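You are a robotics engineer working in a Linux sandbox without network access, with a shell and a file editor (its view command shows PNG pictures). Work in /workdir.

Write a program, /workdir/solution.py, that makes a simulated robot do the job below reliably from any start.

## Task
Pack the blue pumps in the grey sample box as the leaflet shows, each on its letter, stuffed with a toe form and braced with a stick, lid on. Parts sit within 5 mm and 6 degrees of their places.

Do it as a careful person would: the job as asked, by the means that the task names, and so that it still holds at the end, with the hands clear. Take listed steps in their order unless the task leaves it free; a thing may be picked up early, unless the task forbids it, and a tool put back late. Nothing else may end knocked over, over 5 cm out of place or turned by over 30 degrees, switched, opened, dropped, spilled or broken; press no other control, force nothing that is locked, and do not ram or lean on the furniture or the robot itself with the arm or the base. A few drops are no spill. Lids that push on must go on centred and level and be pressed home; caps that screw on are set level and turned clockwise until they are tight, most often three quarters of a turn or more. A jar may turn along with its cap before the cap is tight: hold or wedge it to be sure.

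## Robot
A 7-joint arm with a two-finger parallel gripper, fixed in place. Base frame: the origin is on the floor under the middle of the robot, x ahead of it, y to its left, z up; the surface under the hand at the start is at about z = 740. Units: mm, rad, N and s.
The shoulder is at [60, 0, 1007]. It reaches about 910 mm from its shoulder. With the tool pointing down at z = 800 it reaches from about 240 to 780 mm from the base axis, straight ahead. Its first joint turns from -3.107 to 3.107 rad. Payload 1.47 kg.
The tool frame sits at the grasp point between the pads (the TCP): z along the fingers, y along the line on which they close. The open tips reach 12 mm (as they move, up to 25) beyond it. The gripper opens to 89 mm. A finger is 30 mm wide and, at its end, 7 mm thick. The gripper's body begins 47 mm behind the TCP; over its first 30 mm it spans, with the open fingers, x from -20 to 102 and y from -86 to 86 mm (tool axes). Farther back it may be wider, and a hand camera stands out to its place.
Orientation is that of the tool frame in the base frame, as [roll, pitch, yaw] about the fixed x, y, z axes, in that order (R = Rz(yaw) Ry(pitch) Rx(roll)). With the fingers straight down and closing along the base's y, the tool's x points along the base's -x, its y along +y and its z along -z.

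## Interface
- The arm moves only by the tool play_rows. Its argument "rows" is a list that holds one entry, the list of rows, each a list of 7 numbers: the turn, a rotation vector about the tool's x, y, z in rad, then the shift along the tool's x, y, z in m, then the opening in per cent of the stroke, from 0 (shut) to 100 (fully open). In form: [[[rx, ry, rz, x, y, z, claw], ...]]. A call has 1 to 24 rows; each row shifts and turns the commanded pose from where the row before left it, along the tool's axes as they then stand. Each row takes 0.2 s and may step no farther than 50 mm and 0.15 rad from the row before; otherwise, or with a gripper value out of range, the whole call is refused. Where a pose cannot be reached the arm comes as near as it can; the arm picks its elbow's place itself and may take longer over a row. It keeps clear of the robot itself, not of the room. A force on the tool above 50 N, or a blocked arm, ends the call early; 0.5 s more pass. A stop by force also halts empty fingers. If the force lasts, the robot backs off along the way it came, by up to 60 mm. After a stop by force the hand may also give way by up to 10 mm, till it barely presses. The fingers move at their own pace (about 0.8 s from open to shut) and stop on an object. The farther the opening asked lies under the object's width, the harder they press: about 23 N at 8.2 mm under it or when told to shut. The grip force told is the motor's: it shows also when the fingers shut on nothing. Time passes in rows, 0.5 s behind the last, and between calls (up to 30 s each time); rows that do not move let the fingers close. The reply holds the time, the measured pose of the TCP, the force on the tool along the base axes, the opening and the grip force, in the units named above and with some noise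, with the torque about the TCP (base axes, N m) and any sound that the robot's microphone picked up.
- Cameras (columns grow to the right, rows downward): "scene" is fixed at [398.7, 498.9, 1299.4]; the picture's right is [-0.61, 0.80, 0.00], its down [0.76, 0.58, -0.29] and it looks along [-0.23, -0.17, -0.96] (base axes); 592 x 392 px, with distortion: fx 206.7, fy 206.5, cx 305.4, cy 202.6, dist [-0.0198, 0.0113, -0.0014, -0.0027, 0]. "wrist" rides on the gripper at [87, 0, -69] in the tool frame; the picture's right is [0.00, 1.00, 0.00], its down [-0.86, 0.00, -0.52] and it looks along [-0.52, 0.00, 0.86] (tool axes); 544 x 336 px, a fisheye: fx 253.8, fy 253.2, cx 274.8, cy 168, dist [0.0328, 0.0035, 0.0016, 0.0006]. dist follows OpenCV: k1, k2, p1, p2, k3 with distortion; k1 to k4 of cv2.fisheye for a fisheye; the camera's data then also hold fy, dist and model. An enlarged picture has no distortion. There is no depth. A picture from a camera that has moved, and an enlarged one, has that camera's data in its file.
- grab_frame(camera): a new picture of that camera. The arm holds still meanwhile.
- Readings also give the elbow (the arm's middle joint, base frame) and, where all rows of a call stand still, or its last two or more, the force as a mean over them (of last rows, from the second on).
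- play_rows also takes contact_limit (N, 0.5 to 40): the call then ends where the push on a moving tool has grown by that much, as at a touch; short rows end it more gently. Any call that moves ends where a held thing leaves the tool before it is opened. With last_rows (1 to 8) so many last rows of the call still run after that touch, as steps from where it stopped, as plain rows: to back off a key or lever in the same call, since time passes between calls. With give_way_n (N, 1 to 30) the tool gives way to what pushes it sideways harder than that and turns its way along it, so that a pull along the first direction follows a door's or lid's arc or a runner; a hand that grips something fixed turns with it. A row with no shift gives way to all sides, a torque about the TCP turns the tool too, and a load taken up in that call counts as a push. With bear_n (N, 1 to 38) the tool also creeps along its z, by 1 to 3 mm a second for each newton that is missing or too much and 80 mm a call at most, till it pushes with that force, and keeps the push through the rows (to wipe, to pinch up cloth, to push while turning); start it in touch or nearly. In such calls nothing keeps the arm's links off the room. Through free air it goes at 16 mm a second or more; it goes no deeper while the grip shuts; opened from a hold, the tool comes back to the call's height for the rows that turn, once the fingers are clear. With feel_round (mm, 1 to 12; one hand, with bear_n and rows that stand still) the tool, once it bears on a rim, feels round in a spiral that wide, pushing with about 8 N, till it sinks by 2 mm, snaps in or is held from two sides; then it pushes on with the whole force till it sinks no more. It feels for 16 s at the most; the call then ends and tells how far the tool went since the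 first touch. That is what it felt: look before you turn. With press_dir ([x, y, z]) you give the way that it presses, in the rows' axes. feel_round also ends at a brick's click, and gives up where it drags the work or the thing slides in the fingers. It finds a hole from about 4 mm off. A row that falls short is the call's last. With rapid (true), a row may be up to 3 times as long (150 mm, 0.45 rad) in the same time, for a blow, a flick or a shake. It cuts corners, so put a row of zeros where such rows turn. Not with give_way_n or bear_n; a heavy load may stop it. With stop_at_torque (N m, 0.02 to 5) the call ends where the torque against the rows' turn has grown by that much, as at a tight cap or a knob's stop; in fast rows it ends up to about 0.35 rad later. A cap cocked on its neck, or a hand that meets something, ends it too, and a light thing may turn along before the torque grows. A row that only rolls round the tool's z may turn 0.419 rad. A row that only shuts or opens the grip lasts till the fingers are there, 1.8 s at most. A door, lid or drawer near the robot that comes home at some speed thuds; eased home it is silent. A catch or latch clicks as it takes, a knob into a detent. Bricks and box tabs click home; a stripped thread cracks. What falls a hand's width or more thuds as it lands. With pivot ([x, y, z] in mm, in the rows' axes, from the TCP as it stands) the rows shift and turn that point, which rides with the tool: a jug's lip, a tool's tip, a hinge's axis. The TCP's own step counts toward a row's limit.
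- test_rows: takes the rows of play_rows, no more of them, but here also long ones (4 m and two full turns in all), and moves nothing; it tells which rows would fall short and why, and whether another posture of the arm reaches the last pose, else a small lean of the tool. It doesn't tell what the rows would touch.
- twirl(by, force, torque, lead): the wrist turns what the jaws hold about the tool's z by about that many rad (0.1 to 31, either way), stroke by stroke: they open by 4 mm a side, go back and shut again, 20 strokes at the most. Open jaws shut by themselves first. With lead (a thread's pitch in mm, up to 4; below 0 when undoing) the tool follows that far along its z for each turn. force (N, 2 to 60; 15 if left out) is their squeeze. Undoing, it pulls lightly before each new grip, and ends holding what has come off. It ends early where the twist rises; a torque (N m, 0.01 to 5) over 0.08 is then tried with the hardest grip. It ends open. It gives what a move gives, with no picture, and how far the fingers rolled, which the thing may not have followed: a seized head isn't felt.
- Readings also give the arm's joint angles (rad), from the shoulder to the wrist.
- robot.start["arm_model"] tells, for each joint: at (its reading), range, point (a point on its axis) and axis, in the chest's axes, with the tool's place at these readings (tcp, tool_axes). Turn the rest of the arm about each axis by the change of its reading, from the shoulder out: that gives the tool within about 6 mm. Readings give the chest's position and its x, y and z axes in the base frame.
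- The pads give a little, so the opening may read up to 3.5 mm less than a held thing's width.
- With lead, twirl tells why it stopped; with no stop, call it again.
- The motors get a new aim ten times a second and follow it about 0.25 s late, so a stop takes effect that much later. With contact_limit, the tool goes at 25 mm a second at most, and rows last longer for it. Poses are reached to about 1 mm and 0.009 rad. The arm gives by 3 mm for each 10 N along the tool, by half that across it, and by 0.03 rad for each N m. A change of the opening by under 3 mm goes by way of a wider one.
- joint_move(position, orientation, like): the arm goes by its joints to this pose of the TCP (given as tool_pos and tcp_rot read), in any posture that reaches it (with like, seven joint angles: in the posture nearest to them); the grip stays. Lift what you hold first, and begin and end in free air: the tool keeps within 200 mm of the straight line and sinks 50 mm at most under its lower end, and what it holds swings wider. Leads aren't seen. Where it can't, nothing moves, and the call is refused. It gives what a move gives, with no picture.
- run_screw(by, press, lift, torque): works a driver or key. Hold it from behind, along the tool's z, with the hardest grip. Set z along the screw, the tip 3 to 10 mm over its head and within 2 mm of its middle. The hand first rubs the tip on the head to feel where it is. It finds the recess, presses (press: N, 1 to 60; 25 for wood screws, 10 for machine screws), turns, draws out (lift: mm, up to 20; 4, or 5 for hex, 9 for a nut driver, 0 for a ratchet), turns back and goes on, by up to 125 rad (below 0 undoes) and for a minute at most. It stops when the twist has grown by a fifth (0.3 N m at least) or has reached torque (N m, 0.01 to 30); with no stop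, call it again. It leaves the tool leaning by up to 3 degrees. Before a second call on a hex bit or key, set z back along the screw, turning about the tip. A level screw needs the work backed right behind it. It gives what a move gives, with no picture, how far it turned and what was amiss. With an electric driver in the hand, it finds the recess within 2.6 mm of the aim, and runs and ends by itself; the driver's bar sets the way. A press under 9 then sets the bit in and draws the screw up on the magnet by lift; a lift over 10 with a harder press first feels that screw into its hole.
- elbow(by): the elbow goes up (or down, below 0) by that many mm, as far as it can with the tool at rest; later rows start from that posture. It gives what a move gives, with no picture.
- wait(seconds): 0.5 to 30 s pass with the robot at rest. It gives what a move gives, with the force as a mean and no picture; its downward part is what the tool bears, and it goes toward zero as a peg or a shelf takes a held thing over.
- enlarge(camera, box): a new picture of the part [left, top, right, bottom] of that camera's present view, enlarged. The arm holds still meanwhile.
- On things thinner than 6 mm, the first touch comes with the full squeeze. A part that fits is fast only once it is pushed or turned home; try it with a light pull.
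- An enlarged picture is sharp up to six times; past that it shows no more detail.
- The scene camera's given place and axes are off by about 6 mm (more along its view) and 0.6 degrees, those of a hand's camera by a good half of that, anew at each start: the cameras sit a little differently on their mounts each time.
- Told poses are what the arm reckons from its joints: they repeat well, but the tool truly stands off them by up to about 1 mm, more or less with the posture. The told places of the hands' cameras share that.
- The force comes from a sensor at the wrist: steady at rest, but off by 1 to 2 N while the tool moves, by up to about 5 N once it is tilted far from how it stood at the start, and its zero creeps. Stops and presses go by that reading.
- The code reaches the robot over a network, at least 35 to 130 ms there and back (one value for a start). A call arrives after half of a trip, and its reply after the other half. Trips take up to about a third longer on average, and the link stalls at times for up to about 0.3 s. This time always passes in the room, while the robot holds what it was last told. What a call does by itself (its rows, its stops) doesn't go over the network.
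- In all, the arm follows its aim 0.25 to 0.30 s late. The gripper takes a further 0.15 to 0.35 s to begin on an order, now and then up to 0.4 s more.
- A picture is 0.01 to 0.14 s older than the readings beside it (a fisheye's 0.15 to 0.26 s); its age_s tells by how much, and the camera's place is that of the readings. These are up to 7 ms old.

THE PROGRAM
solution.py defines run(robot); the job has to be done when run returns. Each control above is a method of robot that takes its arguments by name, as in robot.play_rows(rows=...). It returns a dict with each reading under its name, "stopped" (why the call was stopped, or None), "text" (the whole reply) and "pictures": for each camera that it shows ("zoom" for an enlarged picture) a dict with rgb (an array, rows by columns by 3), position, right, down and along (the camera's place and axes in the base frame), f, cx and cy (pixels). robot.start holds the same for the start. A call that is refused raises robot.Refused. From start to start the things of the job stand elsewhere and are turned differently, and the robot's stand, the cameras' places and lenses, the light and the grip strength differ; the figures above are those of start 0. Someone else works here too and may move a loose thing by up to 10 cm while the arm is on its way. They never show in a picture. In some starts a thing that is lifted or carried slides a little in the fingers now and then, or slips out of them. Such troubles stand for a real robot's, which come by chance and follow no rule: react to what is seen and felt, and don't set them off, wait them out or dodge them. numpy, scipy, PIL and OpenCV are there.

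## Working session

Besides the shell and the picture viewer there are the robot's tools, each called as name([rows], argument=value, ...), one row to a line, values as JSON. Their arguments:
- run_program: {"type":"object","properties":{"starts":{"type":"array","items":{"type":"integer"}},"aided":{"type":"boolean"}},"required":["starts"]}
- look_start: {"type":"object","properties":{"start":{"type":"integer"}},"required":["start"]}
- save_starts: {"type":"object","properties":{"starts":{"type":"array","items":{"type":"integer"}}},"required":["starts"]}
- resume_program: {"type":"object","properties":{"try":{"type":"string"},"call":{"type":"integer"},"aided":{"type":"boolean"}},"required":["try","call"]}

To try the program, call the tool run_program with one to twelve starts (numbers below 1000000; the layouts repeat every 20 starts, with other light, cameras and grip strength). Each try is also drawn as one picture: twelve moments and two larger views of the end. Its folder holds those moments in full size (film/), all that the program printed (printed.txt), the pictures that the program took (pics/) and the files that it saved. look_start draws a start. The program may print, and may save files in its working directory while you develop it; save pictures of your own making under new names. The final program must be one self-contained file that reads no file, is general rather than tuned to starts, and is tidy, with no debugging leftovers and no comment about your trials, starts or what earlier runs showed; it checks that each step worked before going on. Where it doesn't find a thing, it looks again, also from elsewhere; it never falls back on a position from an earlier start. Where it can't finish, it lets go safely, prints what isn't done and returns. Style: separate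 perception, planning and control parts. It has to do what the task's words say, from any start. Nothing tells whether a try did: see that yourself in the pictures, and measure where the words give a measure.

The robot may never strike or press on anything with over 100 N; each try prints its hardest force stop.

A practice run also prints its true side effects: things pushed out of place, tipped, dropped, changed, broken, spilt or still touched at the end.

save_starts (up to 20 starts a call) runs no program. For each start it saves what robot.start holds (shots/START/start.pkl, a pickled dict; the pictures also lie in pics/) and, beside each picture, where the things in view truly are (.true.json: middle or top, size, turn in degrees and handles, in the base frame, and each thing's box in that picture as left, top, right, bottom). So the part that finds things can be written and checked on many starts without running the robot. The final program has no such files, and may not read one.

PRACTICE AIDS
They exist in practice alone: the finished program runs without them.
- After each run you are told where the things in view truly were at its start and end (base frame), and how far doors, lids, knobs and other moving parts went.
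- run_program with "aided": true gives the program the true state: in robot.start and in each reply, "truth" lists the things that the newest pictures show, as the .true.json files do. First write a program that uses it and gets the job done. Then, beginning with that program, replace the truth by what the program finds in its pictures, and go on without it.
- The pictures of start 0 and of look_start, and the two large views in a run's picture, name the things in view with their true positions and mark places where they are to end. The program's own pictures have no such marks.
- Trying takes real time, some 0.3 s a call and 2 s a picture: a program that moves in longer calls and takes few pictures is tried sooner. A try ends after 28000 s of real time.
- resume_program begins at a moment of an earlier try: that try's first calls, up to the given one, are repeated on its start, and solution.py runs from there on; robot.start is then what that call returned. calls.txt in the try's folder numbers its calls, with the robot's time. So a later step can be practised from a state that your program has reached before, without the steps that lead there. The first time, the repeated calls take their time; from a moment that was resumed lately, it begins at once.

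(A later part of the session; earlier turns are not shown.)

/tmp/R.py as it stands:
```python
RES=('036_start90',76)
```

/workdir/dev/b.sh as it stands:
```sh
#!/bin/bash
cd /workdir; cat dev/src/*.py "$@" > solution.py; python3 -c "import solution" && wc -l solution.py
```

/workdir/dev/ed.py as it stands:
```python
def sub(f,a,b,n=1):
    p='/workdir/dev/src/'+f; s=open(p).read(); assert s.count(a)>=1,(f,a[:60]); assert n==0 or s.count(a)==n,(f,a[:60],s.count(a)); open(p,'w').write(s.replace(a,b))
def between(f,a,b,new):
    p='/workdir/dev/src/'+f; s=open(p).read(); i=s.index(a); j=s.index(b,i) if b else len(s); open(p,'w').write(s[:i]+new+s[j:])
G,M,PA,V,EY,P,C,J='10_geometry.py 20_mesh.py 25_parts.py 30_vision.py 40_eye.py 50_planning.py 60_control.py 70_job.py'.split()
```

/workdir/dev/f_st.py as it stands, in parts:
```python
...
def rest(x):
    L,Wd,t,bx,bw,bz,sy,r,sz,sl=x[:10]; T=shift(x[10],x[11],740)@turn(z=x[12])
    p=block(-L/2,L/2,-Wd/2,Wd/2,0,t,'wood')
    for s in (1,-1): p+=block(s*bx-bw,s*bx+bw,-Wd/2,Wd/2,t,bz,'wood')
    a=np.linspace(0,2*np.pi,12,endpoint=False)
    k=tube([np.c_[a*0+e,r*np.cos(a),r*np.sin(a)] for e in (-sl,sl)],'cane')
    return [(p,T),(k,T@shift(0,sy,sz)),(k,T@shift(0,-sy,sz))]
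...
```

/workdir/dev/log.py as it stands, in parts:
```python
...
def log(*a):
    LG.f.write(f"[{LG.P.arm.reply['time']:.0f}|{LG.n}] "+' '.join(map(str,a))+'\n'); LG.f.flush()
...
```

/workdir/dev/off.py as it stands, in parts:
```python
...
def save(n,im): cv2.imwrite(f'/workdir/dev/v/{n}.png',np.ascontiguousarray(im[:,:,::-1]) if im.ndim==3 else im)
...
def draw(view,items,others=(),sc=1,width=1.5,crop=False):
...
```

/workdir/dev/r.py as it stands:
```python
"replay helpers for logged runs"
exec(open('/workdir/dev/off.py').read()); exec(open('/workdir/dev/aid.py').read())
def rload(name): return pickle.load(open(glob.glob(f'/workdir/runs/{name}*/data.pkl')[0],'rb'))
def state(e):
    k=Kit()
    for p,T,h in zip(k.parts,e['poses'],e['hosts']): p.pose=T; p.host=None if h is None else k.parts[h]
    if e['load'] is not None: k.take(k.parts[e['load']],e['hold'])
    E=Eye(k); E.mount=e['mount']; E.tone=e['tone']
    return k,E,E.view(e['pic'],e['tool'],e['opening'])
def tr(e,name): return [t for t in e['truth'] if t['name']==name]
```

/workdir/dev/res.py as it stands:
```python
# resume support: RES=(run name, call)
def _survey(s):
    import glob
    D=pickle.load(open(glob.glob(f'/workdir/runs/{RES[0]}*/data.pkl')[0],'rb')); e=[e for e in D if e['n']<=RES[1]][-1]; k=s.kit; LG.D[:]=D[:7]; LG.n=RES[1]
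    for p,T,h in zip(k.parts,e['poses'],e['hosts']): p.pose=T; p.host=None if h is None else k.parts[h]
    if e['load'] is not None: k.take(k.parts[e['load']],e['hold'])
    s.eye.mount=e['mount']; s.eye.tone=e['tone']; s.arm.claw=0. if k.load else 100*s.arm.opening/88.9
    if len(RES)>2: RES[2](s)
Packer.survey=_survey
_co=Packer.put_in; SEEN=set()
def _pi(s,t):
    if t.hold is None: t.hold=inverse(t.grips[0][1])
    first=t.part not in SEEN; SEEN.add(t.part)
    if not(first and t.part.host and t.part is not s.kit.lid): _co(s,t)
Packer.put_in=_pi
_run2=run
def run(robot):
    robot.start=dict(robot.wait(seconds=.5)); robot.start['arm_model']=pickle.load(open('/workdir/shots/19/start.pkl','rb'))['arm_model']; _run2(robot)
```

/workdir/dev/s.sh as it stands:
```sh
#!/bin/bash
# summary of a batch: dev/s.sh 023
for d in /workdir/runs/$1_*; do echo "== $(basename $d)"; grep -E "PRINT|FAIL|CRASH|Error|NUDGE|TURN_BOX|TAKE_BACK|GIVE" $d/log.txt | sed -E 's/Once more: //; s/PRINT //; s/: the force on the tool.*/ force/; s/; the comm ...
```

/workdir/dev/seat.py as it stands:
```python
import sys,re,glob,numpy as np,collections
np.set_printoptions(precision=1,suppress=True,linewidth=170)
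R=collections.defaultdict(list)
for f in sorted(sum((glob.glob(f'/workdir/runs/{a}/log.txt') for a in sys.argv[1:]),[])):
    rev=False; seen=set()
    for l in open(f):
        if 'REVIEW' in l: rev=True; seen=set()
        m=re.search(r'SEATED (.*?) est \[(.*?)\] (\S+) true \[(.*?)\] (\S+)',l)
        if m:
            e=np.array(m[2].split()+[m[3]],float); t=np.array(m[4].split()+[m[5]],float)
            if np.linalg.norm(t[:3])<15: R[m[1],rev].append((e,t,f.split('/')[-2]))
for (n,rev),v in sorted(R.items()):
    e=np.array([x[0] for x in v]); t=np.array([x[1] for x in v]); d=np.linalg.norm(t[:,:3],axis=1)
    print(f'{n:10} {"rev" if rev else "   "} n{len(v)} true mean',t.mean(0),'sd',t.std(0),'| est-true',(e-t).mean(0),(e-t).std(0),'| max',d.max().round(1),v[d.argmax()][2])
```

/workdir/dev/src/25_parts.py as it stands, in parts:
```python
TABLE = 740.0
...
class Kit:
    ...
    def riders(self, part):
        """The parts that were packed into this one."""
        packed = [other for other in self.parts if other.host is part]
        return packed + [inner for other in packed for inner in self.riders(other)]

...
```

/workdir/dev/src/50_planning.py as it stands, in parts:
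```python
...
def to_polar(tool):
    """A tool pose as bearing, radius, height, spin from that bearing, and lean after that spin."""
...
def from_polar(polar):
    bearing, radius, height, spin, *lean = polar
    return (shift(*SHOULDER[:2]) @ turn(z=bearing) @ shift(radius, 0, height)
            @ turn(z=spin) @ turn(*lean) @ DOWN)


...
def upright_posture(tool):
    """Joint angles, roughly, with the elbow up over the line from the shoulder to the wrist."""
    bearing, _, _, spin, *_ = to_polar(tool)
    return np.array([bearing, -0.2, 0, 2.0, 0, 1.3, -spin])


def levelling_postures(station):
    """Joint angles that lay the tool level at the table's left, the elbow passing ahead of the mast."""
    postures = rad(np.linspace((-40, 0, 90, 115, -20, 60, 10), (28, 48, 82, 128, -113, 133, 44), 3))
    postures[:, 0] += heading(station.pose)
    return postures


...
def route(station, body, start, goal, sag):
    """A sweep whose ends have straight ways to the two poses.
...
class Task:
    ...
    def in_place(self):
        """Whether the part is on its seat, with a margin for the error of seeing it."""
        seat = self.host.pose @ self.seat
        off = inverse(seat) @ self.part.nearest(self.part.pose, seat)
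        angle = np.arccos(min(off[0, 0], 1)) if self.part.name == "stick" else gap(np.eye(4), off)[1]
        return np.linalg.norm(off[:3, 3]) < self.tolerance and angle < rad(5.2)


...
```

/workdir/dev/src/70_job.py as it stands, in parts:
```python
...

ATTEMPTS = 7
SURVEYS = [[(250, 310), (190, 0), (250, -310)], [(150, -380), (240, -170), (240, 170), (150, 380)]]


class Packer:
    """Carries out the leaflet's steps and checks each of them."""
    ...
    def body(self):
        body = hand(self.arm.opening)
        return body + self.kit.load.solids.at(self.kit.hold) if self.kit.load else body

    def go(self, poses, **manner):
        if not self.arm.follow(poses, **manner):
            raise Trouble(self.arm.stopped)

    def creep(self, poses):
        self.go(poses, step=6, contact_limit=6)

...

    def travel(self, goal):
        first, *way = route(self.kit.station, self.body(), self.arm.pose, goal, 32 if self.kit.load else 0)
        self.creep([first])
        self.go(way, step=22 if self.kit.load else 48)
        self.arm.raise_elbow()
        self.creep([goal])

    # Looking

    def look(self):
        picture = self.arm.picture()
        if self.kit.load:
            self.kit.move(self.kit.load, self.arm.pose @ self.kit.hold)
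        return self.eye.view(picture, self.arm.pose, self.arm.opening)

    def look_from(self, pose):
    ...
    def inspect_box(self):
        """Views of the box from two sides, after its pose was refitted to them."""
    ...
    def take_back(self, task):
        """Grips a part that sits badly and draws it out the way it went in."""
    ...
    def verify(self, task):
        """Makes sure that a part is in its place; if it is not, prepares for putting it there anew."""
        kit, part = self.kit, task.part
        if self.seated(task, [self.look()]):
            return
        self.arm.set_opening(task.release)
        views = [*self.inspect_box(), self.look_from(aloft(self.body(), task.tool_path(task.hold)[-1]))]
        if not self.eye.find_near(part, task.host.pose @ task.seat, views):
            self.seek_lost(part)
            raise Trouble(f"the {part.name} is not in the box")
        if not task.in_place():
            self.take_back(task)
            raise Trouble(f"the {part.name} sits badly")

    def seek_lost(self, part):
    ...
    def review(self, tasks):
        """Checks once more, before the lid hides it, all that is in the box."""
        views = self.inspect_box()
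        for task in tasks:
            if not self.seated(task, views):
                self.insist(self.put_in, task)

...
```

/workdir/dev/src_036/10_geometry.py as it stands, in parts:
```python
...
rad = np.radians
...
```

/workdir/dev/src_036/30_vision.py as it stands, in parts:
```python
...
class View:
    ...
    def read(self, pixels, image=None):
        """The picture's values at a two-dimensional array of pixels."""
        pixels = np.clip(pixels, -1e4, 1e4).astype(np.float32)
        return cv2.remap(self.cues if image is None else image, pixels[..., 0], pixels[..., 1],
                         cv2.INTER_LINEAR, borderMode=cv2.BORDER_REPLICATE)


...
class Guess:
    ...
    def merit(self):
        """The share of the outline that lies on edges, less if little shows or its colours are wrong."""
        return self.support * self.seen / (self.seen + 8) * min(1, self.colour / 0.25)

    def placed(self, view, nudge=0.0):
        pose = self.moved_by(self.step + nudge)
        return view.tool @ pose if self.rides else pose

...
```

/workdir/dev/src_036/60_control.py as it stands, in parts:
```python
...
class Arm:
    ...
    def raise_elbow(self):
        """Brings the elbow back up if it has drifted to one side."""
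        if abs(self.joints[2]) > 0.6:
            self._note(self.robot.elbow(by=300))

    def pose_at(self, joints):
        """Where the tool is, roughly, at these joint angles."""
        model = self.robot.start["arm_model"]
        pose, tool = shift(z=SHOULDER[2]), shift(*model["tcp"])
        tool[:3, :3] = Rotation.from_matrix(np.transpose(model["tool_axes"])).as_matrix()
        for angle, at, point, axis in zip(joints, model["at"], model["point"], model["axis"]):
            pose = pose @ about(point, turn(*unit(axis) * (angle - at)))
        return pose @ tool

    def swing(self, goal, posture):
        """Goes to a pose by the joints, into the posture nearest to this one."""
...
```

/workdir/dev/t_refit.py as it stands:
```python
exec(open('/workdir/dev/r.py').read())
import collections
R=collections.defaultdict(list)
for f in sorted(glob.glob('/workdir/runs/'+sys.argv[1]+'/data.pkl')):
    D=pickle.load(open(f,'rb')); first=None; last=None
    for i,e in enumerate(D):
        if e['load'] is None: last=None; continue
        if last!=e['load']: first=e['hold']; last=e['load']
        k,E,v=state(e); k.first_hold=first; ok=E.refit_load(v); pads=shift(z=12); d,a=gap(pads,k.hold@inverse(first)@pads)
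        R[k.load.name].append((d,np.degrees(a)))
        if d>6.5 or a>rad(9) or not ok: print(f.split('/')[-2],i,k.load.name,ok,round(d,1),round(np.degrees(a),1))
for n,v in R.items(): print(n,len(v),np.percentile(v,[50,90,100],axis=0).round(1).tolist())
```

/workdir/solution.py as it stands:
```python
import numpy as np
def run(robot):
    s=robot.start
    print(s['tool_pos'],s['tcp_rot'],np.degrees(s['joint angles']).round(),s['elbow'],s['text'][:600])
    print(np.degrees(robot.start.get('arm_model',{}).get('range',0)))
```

```bash
cd /workdir; export OMP_NUM_THREADS=1; sed -n '1,/^class Guess/p' dev/src/30_vision.py; grep -n "PAINTS\|\"pulp\"" dev/src/*.py | head; cat > /tmp/k.py <<'E'
exec(open('/workdir/dev/r.py').read())
D=rload('039_start97'); I=[]
for i in (28,29,30,44):
    k,E,v=state(D[i]); p=k.load; I.append(draw(v,[(p.shape,p.pose)]) if p else v.rgb)
save('a',np.vstack([np.hstack(I[:2]),np.hstack(I[2:])]))
E
python3 /tmp/k.py
```

```text
# ======================================================================================
# Perception: cameras and model fitting
# ======================================================================================

# Brightness and two colour differences; the colour differences count more, since shade
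# changes them less.
OPPONENT = np.array([[1 / 3, 1 / 3, 1 / 3], [1.6, -1.6, 0.0], [-0.8, -0.8, 1.6]], np.float32)
MOUNT_SPREAD = np.array([4.0, 4.0, 6.0, 0.007, 0.007, 0.007])
FINGERTIPS = Shape(fingertip_pieces())
LONG_STICK = Shape(stick_pieces(STICK_LENGTH + 180))


def tint(rgb):
    """Logarithms of the brightness and of two colour ratios; shade changes only the first."""
    logs = np.log(np.asarray(rgb, np.float32) + 15)
    return logs @ np.array([[1 / 3, 1, -0.5], [1 / 3, -1, -0.5], [1 / 3, 0, 1]], np.float32)


TINTS = tint(PALETTE)
TINT_SPREADS = np.hypot((0.25, 0.022, 0.034), 0.3 * (TINTS - tint(COLOURS["floor"])) * (0.6, 1, 1))


def likeness(tints, colours):
    """From 0 to 1, how well tints agree with colours of the palette."""
    misfit = np.sum(((tints - TINTS[colours]) / TINT_SPREADS[colours]) ** 2, axis=-1)
    return (1 / (1 + (misfit / 4) ** 2)).astype(np.float32)


class View:
    """One picture with its camera."""

    def __init__(self, picture, mount=np.zeros(6), tool=np.eye(4), opening=FULL_OPENING, tone=1.0):
        self.rgb, self.tool = np.asarray(picture["rgb"]), tool
        self.told = shift(*picture["position"])
        axes = np.array([picture["right"], picture["down"], picture["along"]], float).T
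        self.told[:3, :3] = Rotation.from_matrix(axes).as_matrix()
        self.focal = np.array([picture["f"], picture.get("fy", picture["f"])], float)
        self.centre = np.array([picture["cx"], picture["cy"]], float) - 0.5
        self.fisheye = picture["dist"] if picture.get("model") == "fisheye" else None
        self.size = np.array(self.rgb.shape[1::-1])
        self.hand = [(Shape(blocks(hand_bounds(opening)[:-3], "hand")), tool)]
        self.remount(mount)
        self.retone(tone)

    def retone(self, tone):
        toned = (self.rgb * tone).astype(np.float32)
        self.cues = cv2.GaussianBlur(toned, (0, 0), 0.7) @ OPPONENT.T
        self.tints = tint(cv2.GaussianBlur(toned, (0, 0), 1.0))

    def remount(self, mount):
        self.pose = self.told @ motion(mount)
        self.origin = self.pose[:3, 3]

    def _bend(self, angle):
        square = angle * angle
        k1, k2, k3, k4 = self.fisheye
        return 1 + square * (k1 + square * (k2 + square * (k3 + square * k4)))

    def pixels_of(self, local):
        """Pixels of points that are given in the camera's own axes."""
        if self.fisheye is None:
            flat = local[..., :2] / np.maximum(local[..., 2:], 1e-3)
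        else:
            radius = np.linalg.norm(local[..., :2], axis=-1, keepdims=True) + 1e-9
            angle = np.arctan2(radius, local[..., 2:])
            flat = local[..., :2] / radius * angle * self._bend(angle)
        return flat * self.focal + self.centre

    def project(self, points):
        return self.pixels_of((np.asarray(points, float) - self.origin) @ self.pose[:3, :3])

    def rays(self, pixels):
        flat = (np.asarray(pixels, float) - self.centre) / self.focal
        if self.fisheye is None:
            local = np.concatenate([flat, np.ones_like(flat[..., :1])], axis=-1)
        else:
            bent = np.linalg.norm(flat, axis=-1, keepdims=True) + 1e-9
            angle = bent
            for _ in range(8):
                angle = bent / self._bend(angle)
            local = np.concatenate([flat / bent * np.sin(angle), np.cos(angle)], axis=-1)
        return unit(local) @ self.pose[:3, :3].T

    def shows(self, pixels, margin=3):
        inside = np.all((pixels > margin) & (pixels < self.size - 1 - margin), axis=-1)
        if self.fisheye is not None:
            inside &= np.linalg.norm(pixels - self.centre, axis=-1) < 0.49 * self.size[0]
        return inside

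    def lattice(self, step):
        """Evenly spaced pixels, in rows and columns."""
        return np.stack(np.meshgrid(*(np.arange(step / 2, n, step) for n in self.size)), axis=-1)

    def read(self, pixels, image=None):
        """The picture's values at a two-dimensional array of pixels."""
        pixels = np.clip(pixels, -1e4, 1e4).astype(np.float32)
        return cv2.remap(self.cues if image is None else image, pixels[..., 0], pixels[..., 1],
                         cv2.INTER_LINEAR, borderMode=cv2.BORDER_REPLICATE)


def cast(origin, rays, scene):
    """Depth, colour and number of the first of the scene's (shape, pose) that each ray meets."""
    depth = np.full(len(rays), np.inf)
    colour = np.full(len(rays), COLOUR_INDEX["table"])
    owner = np.full(len(rays), -1)
    for number, (shape, pose) in enumerate(scene):
        eye = (origin - pose[:3, 3]) @ pose[:3, :3]
        local = rays @ pose[:3, :3]
        reach = shape.middle - eye
        near = np.flatnonzero(reach @ reach - np.maximum(local @ reach, 0) ** 2 < shape.radius ** 2)
        if not len(near):
            continue
        a, b, c = (shape.triangles - eye).transpose(1, 0, 2)
        volume = np.sum(a * np.cross(b, c), axis=1)
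        walls = [np.cross(p, q).T * np.sign(volume) for p, q in ((a, b), (b, c), (c, a))]
        for part in np.array_split(near, 1 + len(near) * len(volume) // 400000):
            u, v, w = (local[part] @ wall for wall in walls)
            with np.errstate(divide="ignore", invalid="ignore"):
                hits = np.where((u >= 0) & (v >= 0) & (w > 0), np.abs(volume) / (u + v + w), np.inf)
            first = hits.argmin(axis=1)
            found = hits[np.arange(len(part)), first]
            closer = found < depth[part]
            part = part[closer]
            depth[part], colour[part], owner[part] = found[closer], shape.colours[first[closer]], number
    return depth, colour, owner


class Outline:
    """Points on the edges of a shape that one view should show, and the steps found near them."""

    def __init__(self, view, shape, pose, others, reach, count=260):
        self.view = view
        a, b, left, right = shape.corners[shape.edges.T]
        eye = carry(inverse(pose), view.origin)
        across = np.cross(a - eye, b - eye)
        folds = np.sum(across * (left - eye), axis=1) * np.sum(across * (right - eye), axis=1) > 0
        facing = unit(np.cross(b - a, left - a))
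        hollow = np.sum(facing * unit(right - a), axis=1) * np.sign(np.sum(facing * (eye - a), axis=1))
        edges = np.flatnonzero(folds | (shape.marked & (hollow < 0.02)))
        lengths = np.linalg.norm(np.cross(unit(a - eye), unit(b - eye)), axis=1)[edges]
        ends = np.cumsum(lengths)
        spacing = max(ends[-1] / (2.5 * count), 3 / view.focal[0])
        stations = np.arange(spacing / 2, ends[-1], spacing)
        slot = np.searchsorted(ends, stations)
        self.edges, self.shares = edges[slot], ((ends[slot] - stations) / lengths[slot])[:, None]
        along = (b - a)[self.edges]
        self.points = a[self.edges] + along * self.shares
        world = carry(pose, self.points)
        self.pixels = view.project(world)
        tangents = unit(view.project(carry(pose, self.points + 0.2 * unit(along))) - self.pixels)
        self.normals = tangents @ np.array([[0.0, 1.0], [-1.0, 0.0]])
        self.depths = np.linalg.norm(world - view.origin, axis=1)
        self._keep(view.shows(self.pixels))
        self.scene = [(shape, pose), *others]
        self._keep(cast(view.origin, view.rays(self.pixels), self.scene)[0] > self.depths - 1.0)
        self._predict_steps()
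        self._measure_steps(reach)

    def _keep(self, chosen):
        for name in ("edges", "shares", "points", "pixels", "normals", "depths"):
            setattr(self, name, getattr(self, name)[chosen])

    def _predict_steps(self):
        """Drops points next to something in front, and notes the colours to either side."""
        view = self.view
        sides = self.pixels + np.array([-3.5, -1.0, 1.0, 3.5])[:, None, None] * self.normals
        depth, colour, owner = (values.reshape(4, -1) for values in
                                cast(view.origin, view.rays(sides.reshape(-1, 2)), self.scene))
        clear = ~np.any((owner > 0) & (depth < self.depths - 4), axis=0)
        clear &= np.any(owner[1:3] == 0, axis=0)
        self._keep(clear)
        self.steps = (PALETTE[colour[2]] - PALETTE[colour[1]])[clear] @ OPPONENT.T
        self.plain = np.linalg.norm(self.steps, axis=1) < 18

    def _measure_steps(self, reach):
        """For each point, how well the picture shows its step at each offset across the edge."""
        self.scales = self.view.focal[0] / self.depths
        self.strength = np.zeros((0, 3))
        self.offsets = np.arange(-1.0, 2.0)
        if not len(self.points):
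            return
        half = int(np.clip(reach * np.median(self.scales), 3, 90))
        self.offsets = np.arange(-half, half + 1.0)
        line = self.pixels[:, None] + np.arange(-half - 1, half + 2)[:, None] * self.normals[:, None]
        tangents = self.normals[:, None, ::-1] * (1, -1)
        profile = sum(self.view.read(line + k * tangents) for k in (-1.5, 0, 1.5)) / 3
        slope = profile[:, 2:] - profile[:, :-2]
        expected = np.linalg.norm(self.steps, axis=1, keepdims=True)
        signed = np.einsum("nkc,nc->nk", slope, unit(self.steps))
        signed *= np.clip(signed / (np.linalg.norm(slope, axis=2) + 1e-6) / 0.6, 0, 1)
        response = np.where(self.plain[:, None], np.linalg.norm(slope, axis=2), signed.clip(0))
        response *= self.view.shows(line[:, 1:-1], 1)
        self.strength = response ** 2 / (response ** 2 + (6 + 0.07 * expected) ** 2)
        self.response = response
        self.weights = np.where(self.plain, 0.4, 1.0)

    def match(self, width):
        """Each point's offset in pixels to its best step within about this width, and its worth."""
        if not len(self.points):
            return np.zeros(0), np.zeros(0)
        low, mid, high = self.response[:, :-2], self.response[:, 1:-1], self.response[:, 2:]
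        spread = np.maximum(width * self.scales, 1.2)[:, None]
        worth = self.strength[:, 1:-1] * ((mid >= low) & (mid > high))
        best = np.argmax(worth * np.exp(-0.5 * (self.offsets[1:-1] / spread) ** 2), axis=1)
        low, mid, high, worth = (v[np.arange(len(best)), best] for v in (low, mid, high, worth))
        fine = np.clip(0.5 * (low - high) / np.minimum(low - 2 * mid + high, -1e-6), -0.5, 0.5)
        return self.offsets[1:-1][best] + fine, worth * (worth > 0.2)

    def colouring(self):
        """How well the shape's visible faces have their colours, pixel by pixel."""
        low, high = self.pixels.min(axis=0), self.pixels.max(axis=0)
        pixels = np.random.default_rng(0).uniform(low, high, (400, 2))
        pixels = pixels[self.view.shows(pixels)]
        _, colours, owners = cast(self.view.origin, self.view.rays(pixels), self.scene)
        return likeness(self.view.read(pixels[None], self.view.tints)[0], colours)[owners == 0]

    def hits(self):
        """From 0 to 1, how well each point lies on an edge."""
        offset, worth = self.match(1.0)
        return worth * np.exp(-0.5 * (offset / np.maximum(1.1 * self.scales, 1.0)) ** 2)

    def slide(self, pose, mount=np.eye(4)):
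        """How far, in pixels across their edges, the points lie from where they were laid out."""
        local = carry(inverse(self.view.pose @ mount) @ pose, self.points)
        return np.sum((self.view.pixels_of(local) - self.pixels) * self.normals, axis=1)


class Guess:
dev/src/20_mesh.py:9:    "black": (62, 60, 56), "white": (245, 243, 226), "pulp": (255, 244, 213), "shade": (140, 135, 117),
dev/src/25_parts.py:115:    pieces = tube(rings[::-1], "pulp", "shade") + block(-30, -11.2, -5, 5, 12.5, 16, "shade", "lining")
dev/src/25_parts.py:117:        pieces += block(-30, -10, *sorted((side * 5, side * 9)), 12.5, 30.5, "shade", "pulp")
```

View /workdir/dev/v/a.png

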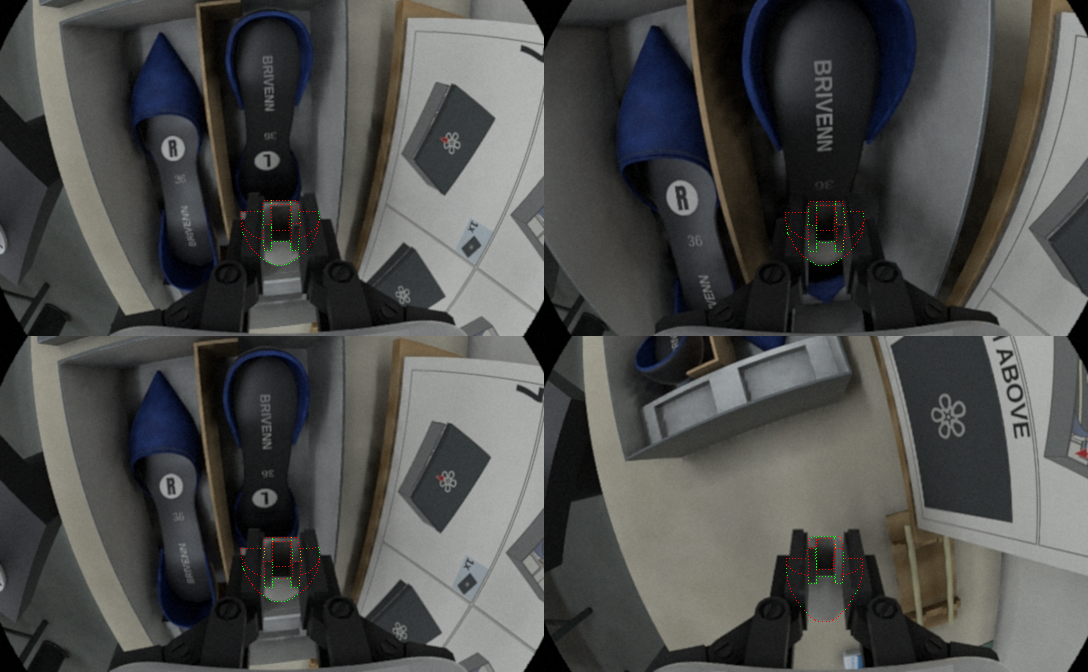

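```bash
cd /workdir; export OMP_NUM_THREADS=1 OPENBLAS_NUM_THREADS=1; python3 - <<'E'
exec(open('dev/ed.py').read())
sub(V,'''        """The share of the outline that lies on edges, less if little shows or its colours are wrong."""
        return self.support * self.seen / (self.seen + 8) * min(1, self.colour / 0.25)
''','''        """The share of the outline that lies on edges, less if little shows or its colours are wrong.

        The colours of what rides with the tool do not count, as it is in the hand's shade.
        """
        return self.support * self.seen / (self.seen + 8) * (1 if self.rides else min(1, self.colour / 0.25))
''')
between(J,"    def travel(self, goal):","    # Looking",'''    def pass_over(self, goal):
        """Goes over the table to near the goal."""
        first, *way = route(self.kit.station, self.body(), self.arm.pose, goal, SAG if self.kit.load else 0)
        self.creep([first])
        self.go(way, step=22 if self.kit.load else 48)
        self.arm.raise_elbow()

    def unwind(self, goal):
        """Rights the shoulder if it has wound round too far to reach the goal; tells whether it did."""
        pose = unwinding_pose(goal)
        if pose is None or self.kit.load or not self.arm.wound_up():
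            return False
        self.pass_over(pose)
        self.arm.swing(pose, upright_posture(pose))
        return True

    def travel(self, goal):
        self.unwind(goal)
        self.pass_over(goal)
        if self.unwind(goal):
            self.pass_over(goal)
        self.creep([goal])

''')
sub(J,"ATTEMPTS = 7\n","ATTEMPTS = 7\nSAG = 32.0\n")
sub(C,'''    def pose_at(self, joints):''','''    def wound_up(self):
        """Whether the first and the third joint have turned far against each other."""
        return abs(self.joints[2]) > rad(80)

    def pose_at(self, joints):''')
sub(P,'''def levelling_postures(station):''','''def unwinding_pose(goal):
    """On the way to a far goal, the pose in which the shoulder can spin with the tool nearly at rest."""
    bearing, radius, _, spin, *_ = to_polar(goal)
    far = radius > 540 and goal[2, 2] < -0.3
    return from_polar([bearing, 495, TABLE + 240, spin, 0, 0]) if far else None


def levelling_postures(station):''')
sub(J,'''        if not task.in_place():
            self.take_back(task)
''','''        if not task.in_place():
            if not kit.riders(part):
                self.take_back(task)
''')
sub(J,'''        """Checks once more, before the lid hides it, all that is in the box."""
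        views = self.inspect_box()
        for task in tasks:
''','''        """Checks from afar, before the lid hides them, that the parts in the box have not been upset."""
        views = self.inspect_box()
        for task in tasks:
            task.tolerance += 2.3
''')
E
cat >> dev/log.py <<'E'
_uw=Packer.unwind
def uw(s,g):
    q=np.degrees(s.arm.joints).round().astype(int); r=_uw(s,g)
    if r: log('UNWIND',q,'->',np.degrees(s.arm.joints).round().astype(int))
    return r
Packer.unwind=uw
_tv=Packer.travel
def tv(s,g):
    _tv(s,g)
    if abs(s.arm.joints[2])>.6: log('  q',np.degrees(s.arm.joints).round().astype(int),'r',round(to_polar(g)[1]))
Packer.travel=tv
E
sed -i 's/NUDGE|/NUDGE|UNWIND|PUT_BACK|/' dev/s.sh
python3 dev/t_refit.py '03[69]*' | tail -40
echo "RES=('039_start101',170)" > /tmp/R.py; dev/b.sh dev/log.py dev/res.py /tmp/R.py
```

```text
039_start83 8 divider True 7.3 0.1
039_start97 44 toe form False 0.0 0.0
039_start97 55 toe form False 0.0 0.0
039_start97 61 stick False 0.0 0.0
039_start98 26 toe form False 0.0 0.0
divider 49 [[0.9, 0.5], [3.6, 0.9], [7.3, 6.1]]
left pump 40 [[2.1, 2.7], [2.7, 3.4], [2.9, 6.7]]
right pump 41 [[1.9, 2.9], [2.5, 3.8], [3.1, 4.2]]
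toe form 100 [[0.8, 0.8], [1.5, 2.6], [2.3, 7.9]]
stick 77 [[1.1, 0.7], [2.7, 1.1], [4.3, 2.8]]
carton 35 [[1.0, 0.9], [2.0, 1.4], [6.0, 1.7]]
sachet 32 [[0.8, 1.0], [1.6, 1.4], [3.1, 3.5]]
lid 29 [[0.9, 0.5], [1.5, 1.9], [5.2, 4.1]]
2248 solution.py
```

resume_program(try="039_start101", call=170, aided=true)

```text
start 101: the program ran to its end; ended at 730 s after 187 calls; force stops 0; side effects: none; picture: runs/041_start101/film.png
truly, at the start (base frame, mm): sample box middle [522.0, -7.0, 787.0], turned -90.0 degrees; sample box lid middle [501.0, 333.0, 756.0], turned 3.0 degrees; box divider middle [360.0, 45.0, 775.0], turned -93.0 degrees; left blue pump middle [468.0, -314.0, 781.0], turned -180.0 degrees; pulp toe form middle [559.0, -215.0, 755.0], turned -179.0 degrees; shoe stick middle [635.0, -359.0, 759.0], turned -166.0 degrees; right blue pump middle [364.0, -326.0, 781.0], turned 177.0 degrees; pulp toe form middle [556.0, -334.0, 755.0], turned -180.0 degrees; shoe stick middle [675.0, -349.0, 759.0], turned -166.0 degrees; drying sachet middle [547.0, -405.0, 748.0], turned -89.0 degrees; heel tip carton middle [736.0, 248.0, 752.0], turned -162.0 degrees; leaflet middle [722.0, 0.0, 963.0], turned -90.0 degrees
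truly, at the end (base frame, mm): sample box middle [522.0, -3.0, 787.0], turned -90.0 degrees; sample box lid middle [522.0, -1.0, 820.0], turned -90.0 degrees; leaflet middle [722.0, 0.0, 963.0], turned -90.0 degrees; stick rest middle [654.0, -354.0, 750.0], turned -76.0 degrees
truly, parts that move: pink shoebox right inner wall turns from 90 (shut) to 0 (open) degrees: 0 at the start, 0 to 0 on the way, 0 at the end; pink shoebox right wall top turns from 90 (shut) to 0 (open) degrees: 0 at the start, 0 to 0 on the way, 0 at the end; pink shoebox right outer wall turns from 90 (shut) to 0 (open) degrees: -0 at the start, -0 to -0 on the way, -0 at the end
```

```bash
cd /workdir; grep -v " OK \|SLIDE" runs/041_start101/log.txt | cut -c1-150 | head -60
```

```text
[339|170] FETCH stick
[348|174] UNWIND [-123  -10  122  128   29   39   69] -> [-38   4   7 110  -1  66  46]
[360|181]   shut 6.7
[365|183] DELIVER stick
[379|188]   q [-31   5  37 125 -11  63 -77] r 416
[386|192]   STOP row 9: the force on the tool changed by as much F [-0.5 -0.4 -0.1] w 6.7
[388|193] PRINT Once more: the stick does not go in.
[391|194] DELIVER stick
[399|199]   q [-32   6  40 124 -16  64 -75] r 417
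[407|203]   STOP row 13: the force on the tool changed by as muc F [-0.6 -0.6  0.2] w 6.7
[414|207] SEATED stick est [-0.1 -0.1 -0.4] -0.3 true [ 1.6 -0.7  0. ] 2.0
[414|207] DRAG lid
[433|216]   STOP row 8: the force on the tool changed by as much F [-0.3 -0.9  0.3] w 4.1
[437|217]   MOVED sample box lid [-54.  14.   0.] tilt 0
[445|222] FETCH carton
[445|222] DRAG carton
[473|231]   MOVED heel tip carton [-53.  90.   0.] tilt 0
[503|245]   shut 51.1
[510|247] DELIVER carton
[536|260] SEATED carton est [1.1 2.8 2.4] -0.4 true [1. 3. 1.] -0.0
[536|260] FETCH sachet
[546|265]   MOVED leaflet [ -25. -830.  -90.] tilt 0
[551|268]   shut 49.9
[557|270]   MOVED leaflet [ 25. 830.  90.] tilt 0
[557|270] DELIVER sachet
[576|282] SEATED sachet est [ 0.6 -2.1 -1. ] 0.6 true [ 1. -1.  1.] 1.0
[576|282] REVIEW 
[591|289] SEATED divider est [-0.1 -0.4 -0.1] -0.1 true [-1.  0.  0.] -0.0
[591|289] SEATED left pump est [0.8 1.  1.3] 0.2 true [0.  0.5 0.5] 0.0
[591|289] SEATED right pump est [-0.9  0.5  0.3] 1.2 true [0.1 0.5 0.5] 1.0
[591|289] SEATED toe form est [ 1.4 -0.  -0.5] -0.8 true [ 2.   0.3 -0.5] -0.0
[591|289] SEATED toe form est [-0.3  0.3  0.3] 0.8 true [ 1.   0.8 -0.5] 1.0
[591|289] SEATED stick est [-0.6  0.2 -0.2] 0.4 true [-0.4  0.3 -0.3] -2.0
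[591|289] SEATED stick est [ 2.4 -0.1 -0.2] -0.4 true [ 1.6 -0.7  0. ] 2.0
[591|289] SEATED carton est [0.5 2.8 2.5] 1.9 true [1. 3. 1.] -0.0
[591|289] SEATED sachet est [ 1.  -3.8 -1.1] 0.7 true [ 1. -1.  1.] 1.0
[591|289] FETCH lid
[591|289] DRAG lid
[611|297]   STOP row 8: the force on the tool changed by as much F [-0.5 -0.7 -0.2] w 4.1
[613|298]   MOVED sample box lid [-9.  9.  0.] tilt 0
[635|313]   q [ 61  19  45 142 -81 108  68] r 384
[648|319]   shut 31.9
[657|322] DELIVER lid
[686|335] PRESS_LID lid
[692|339] NUDGE_LID 
[699|342]   q [  20   14  -45  115   12   56 -121] r 501
[705|344]   MOVED sample box lid [  0.   8. -15.] tilt 0
[725|353]   STOP row 16: the force on the tool changed by as muc F [ 0.2 -0.8  0.2] w 0.0
[728|355]   STOP row 3: the held thing left the tool; the comman F [-0.6 -1.  -0.6] w 4.1
[730|356] END cpu 31
```

```bash
cd /workdir
dev/b.sh dev/log.py
```

```text
2229 solution.py
```

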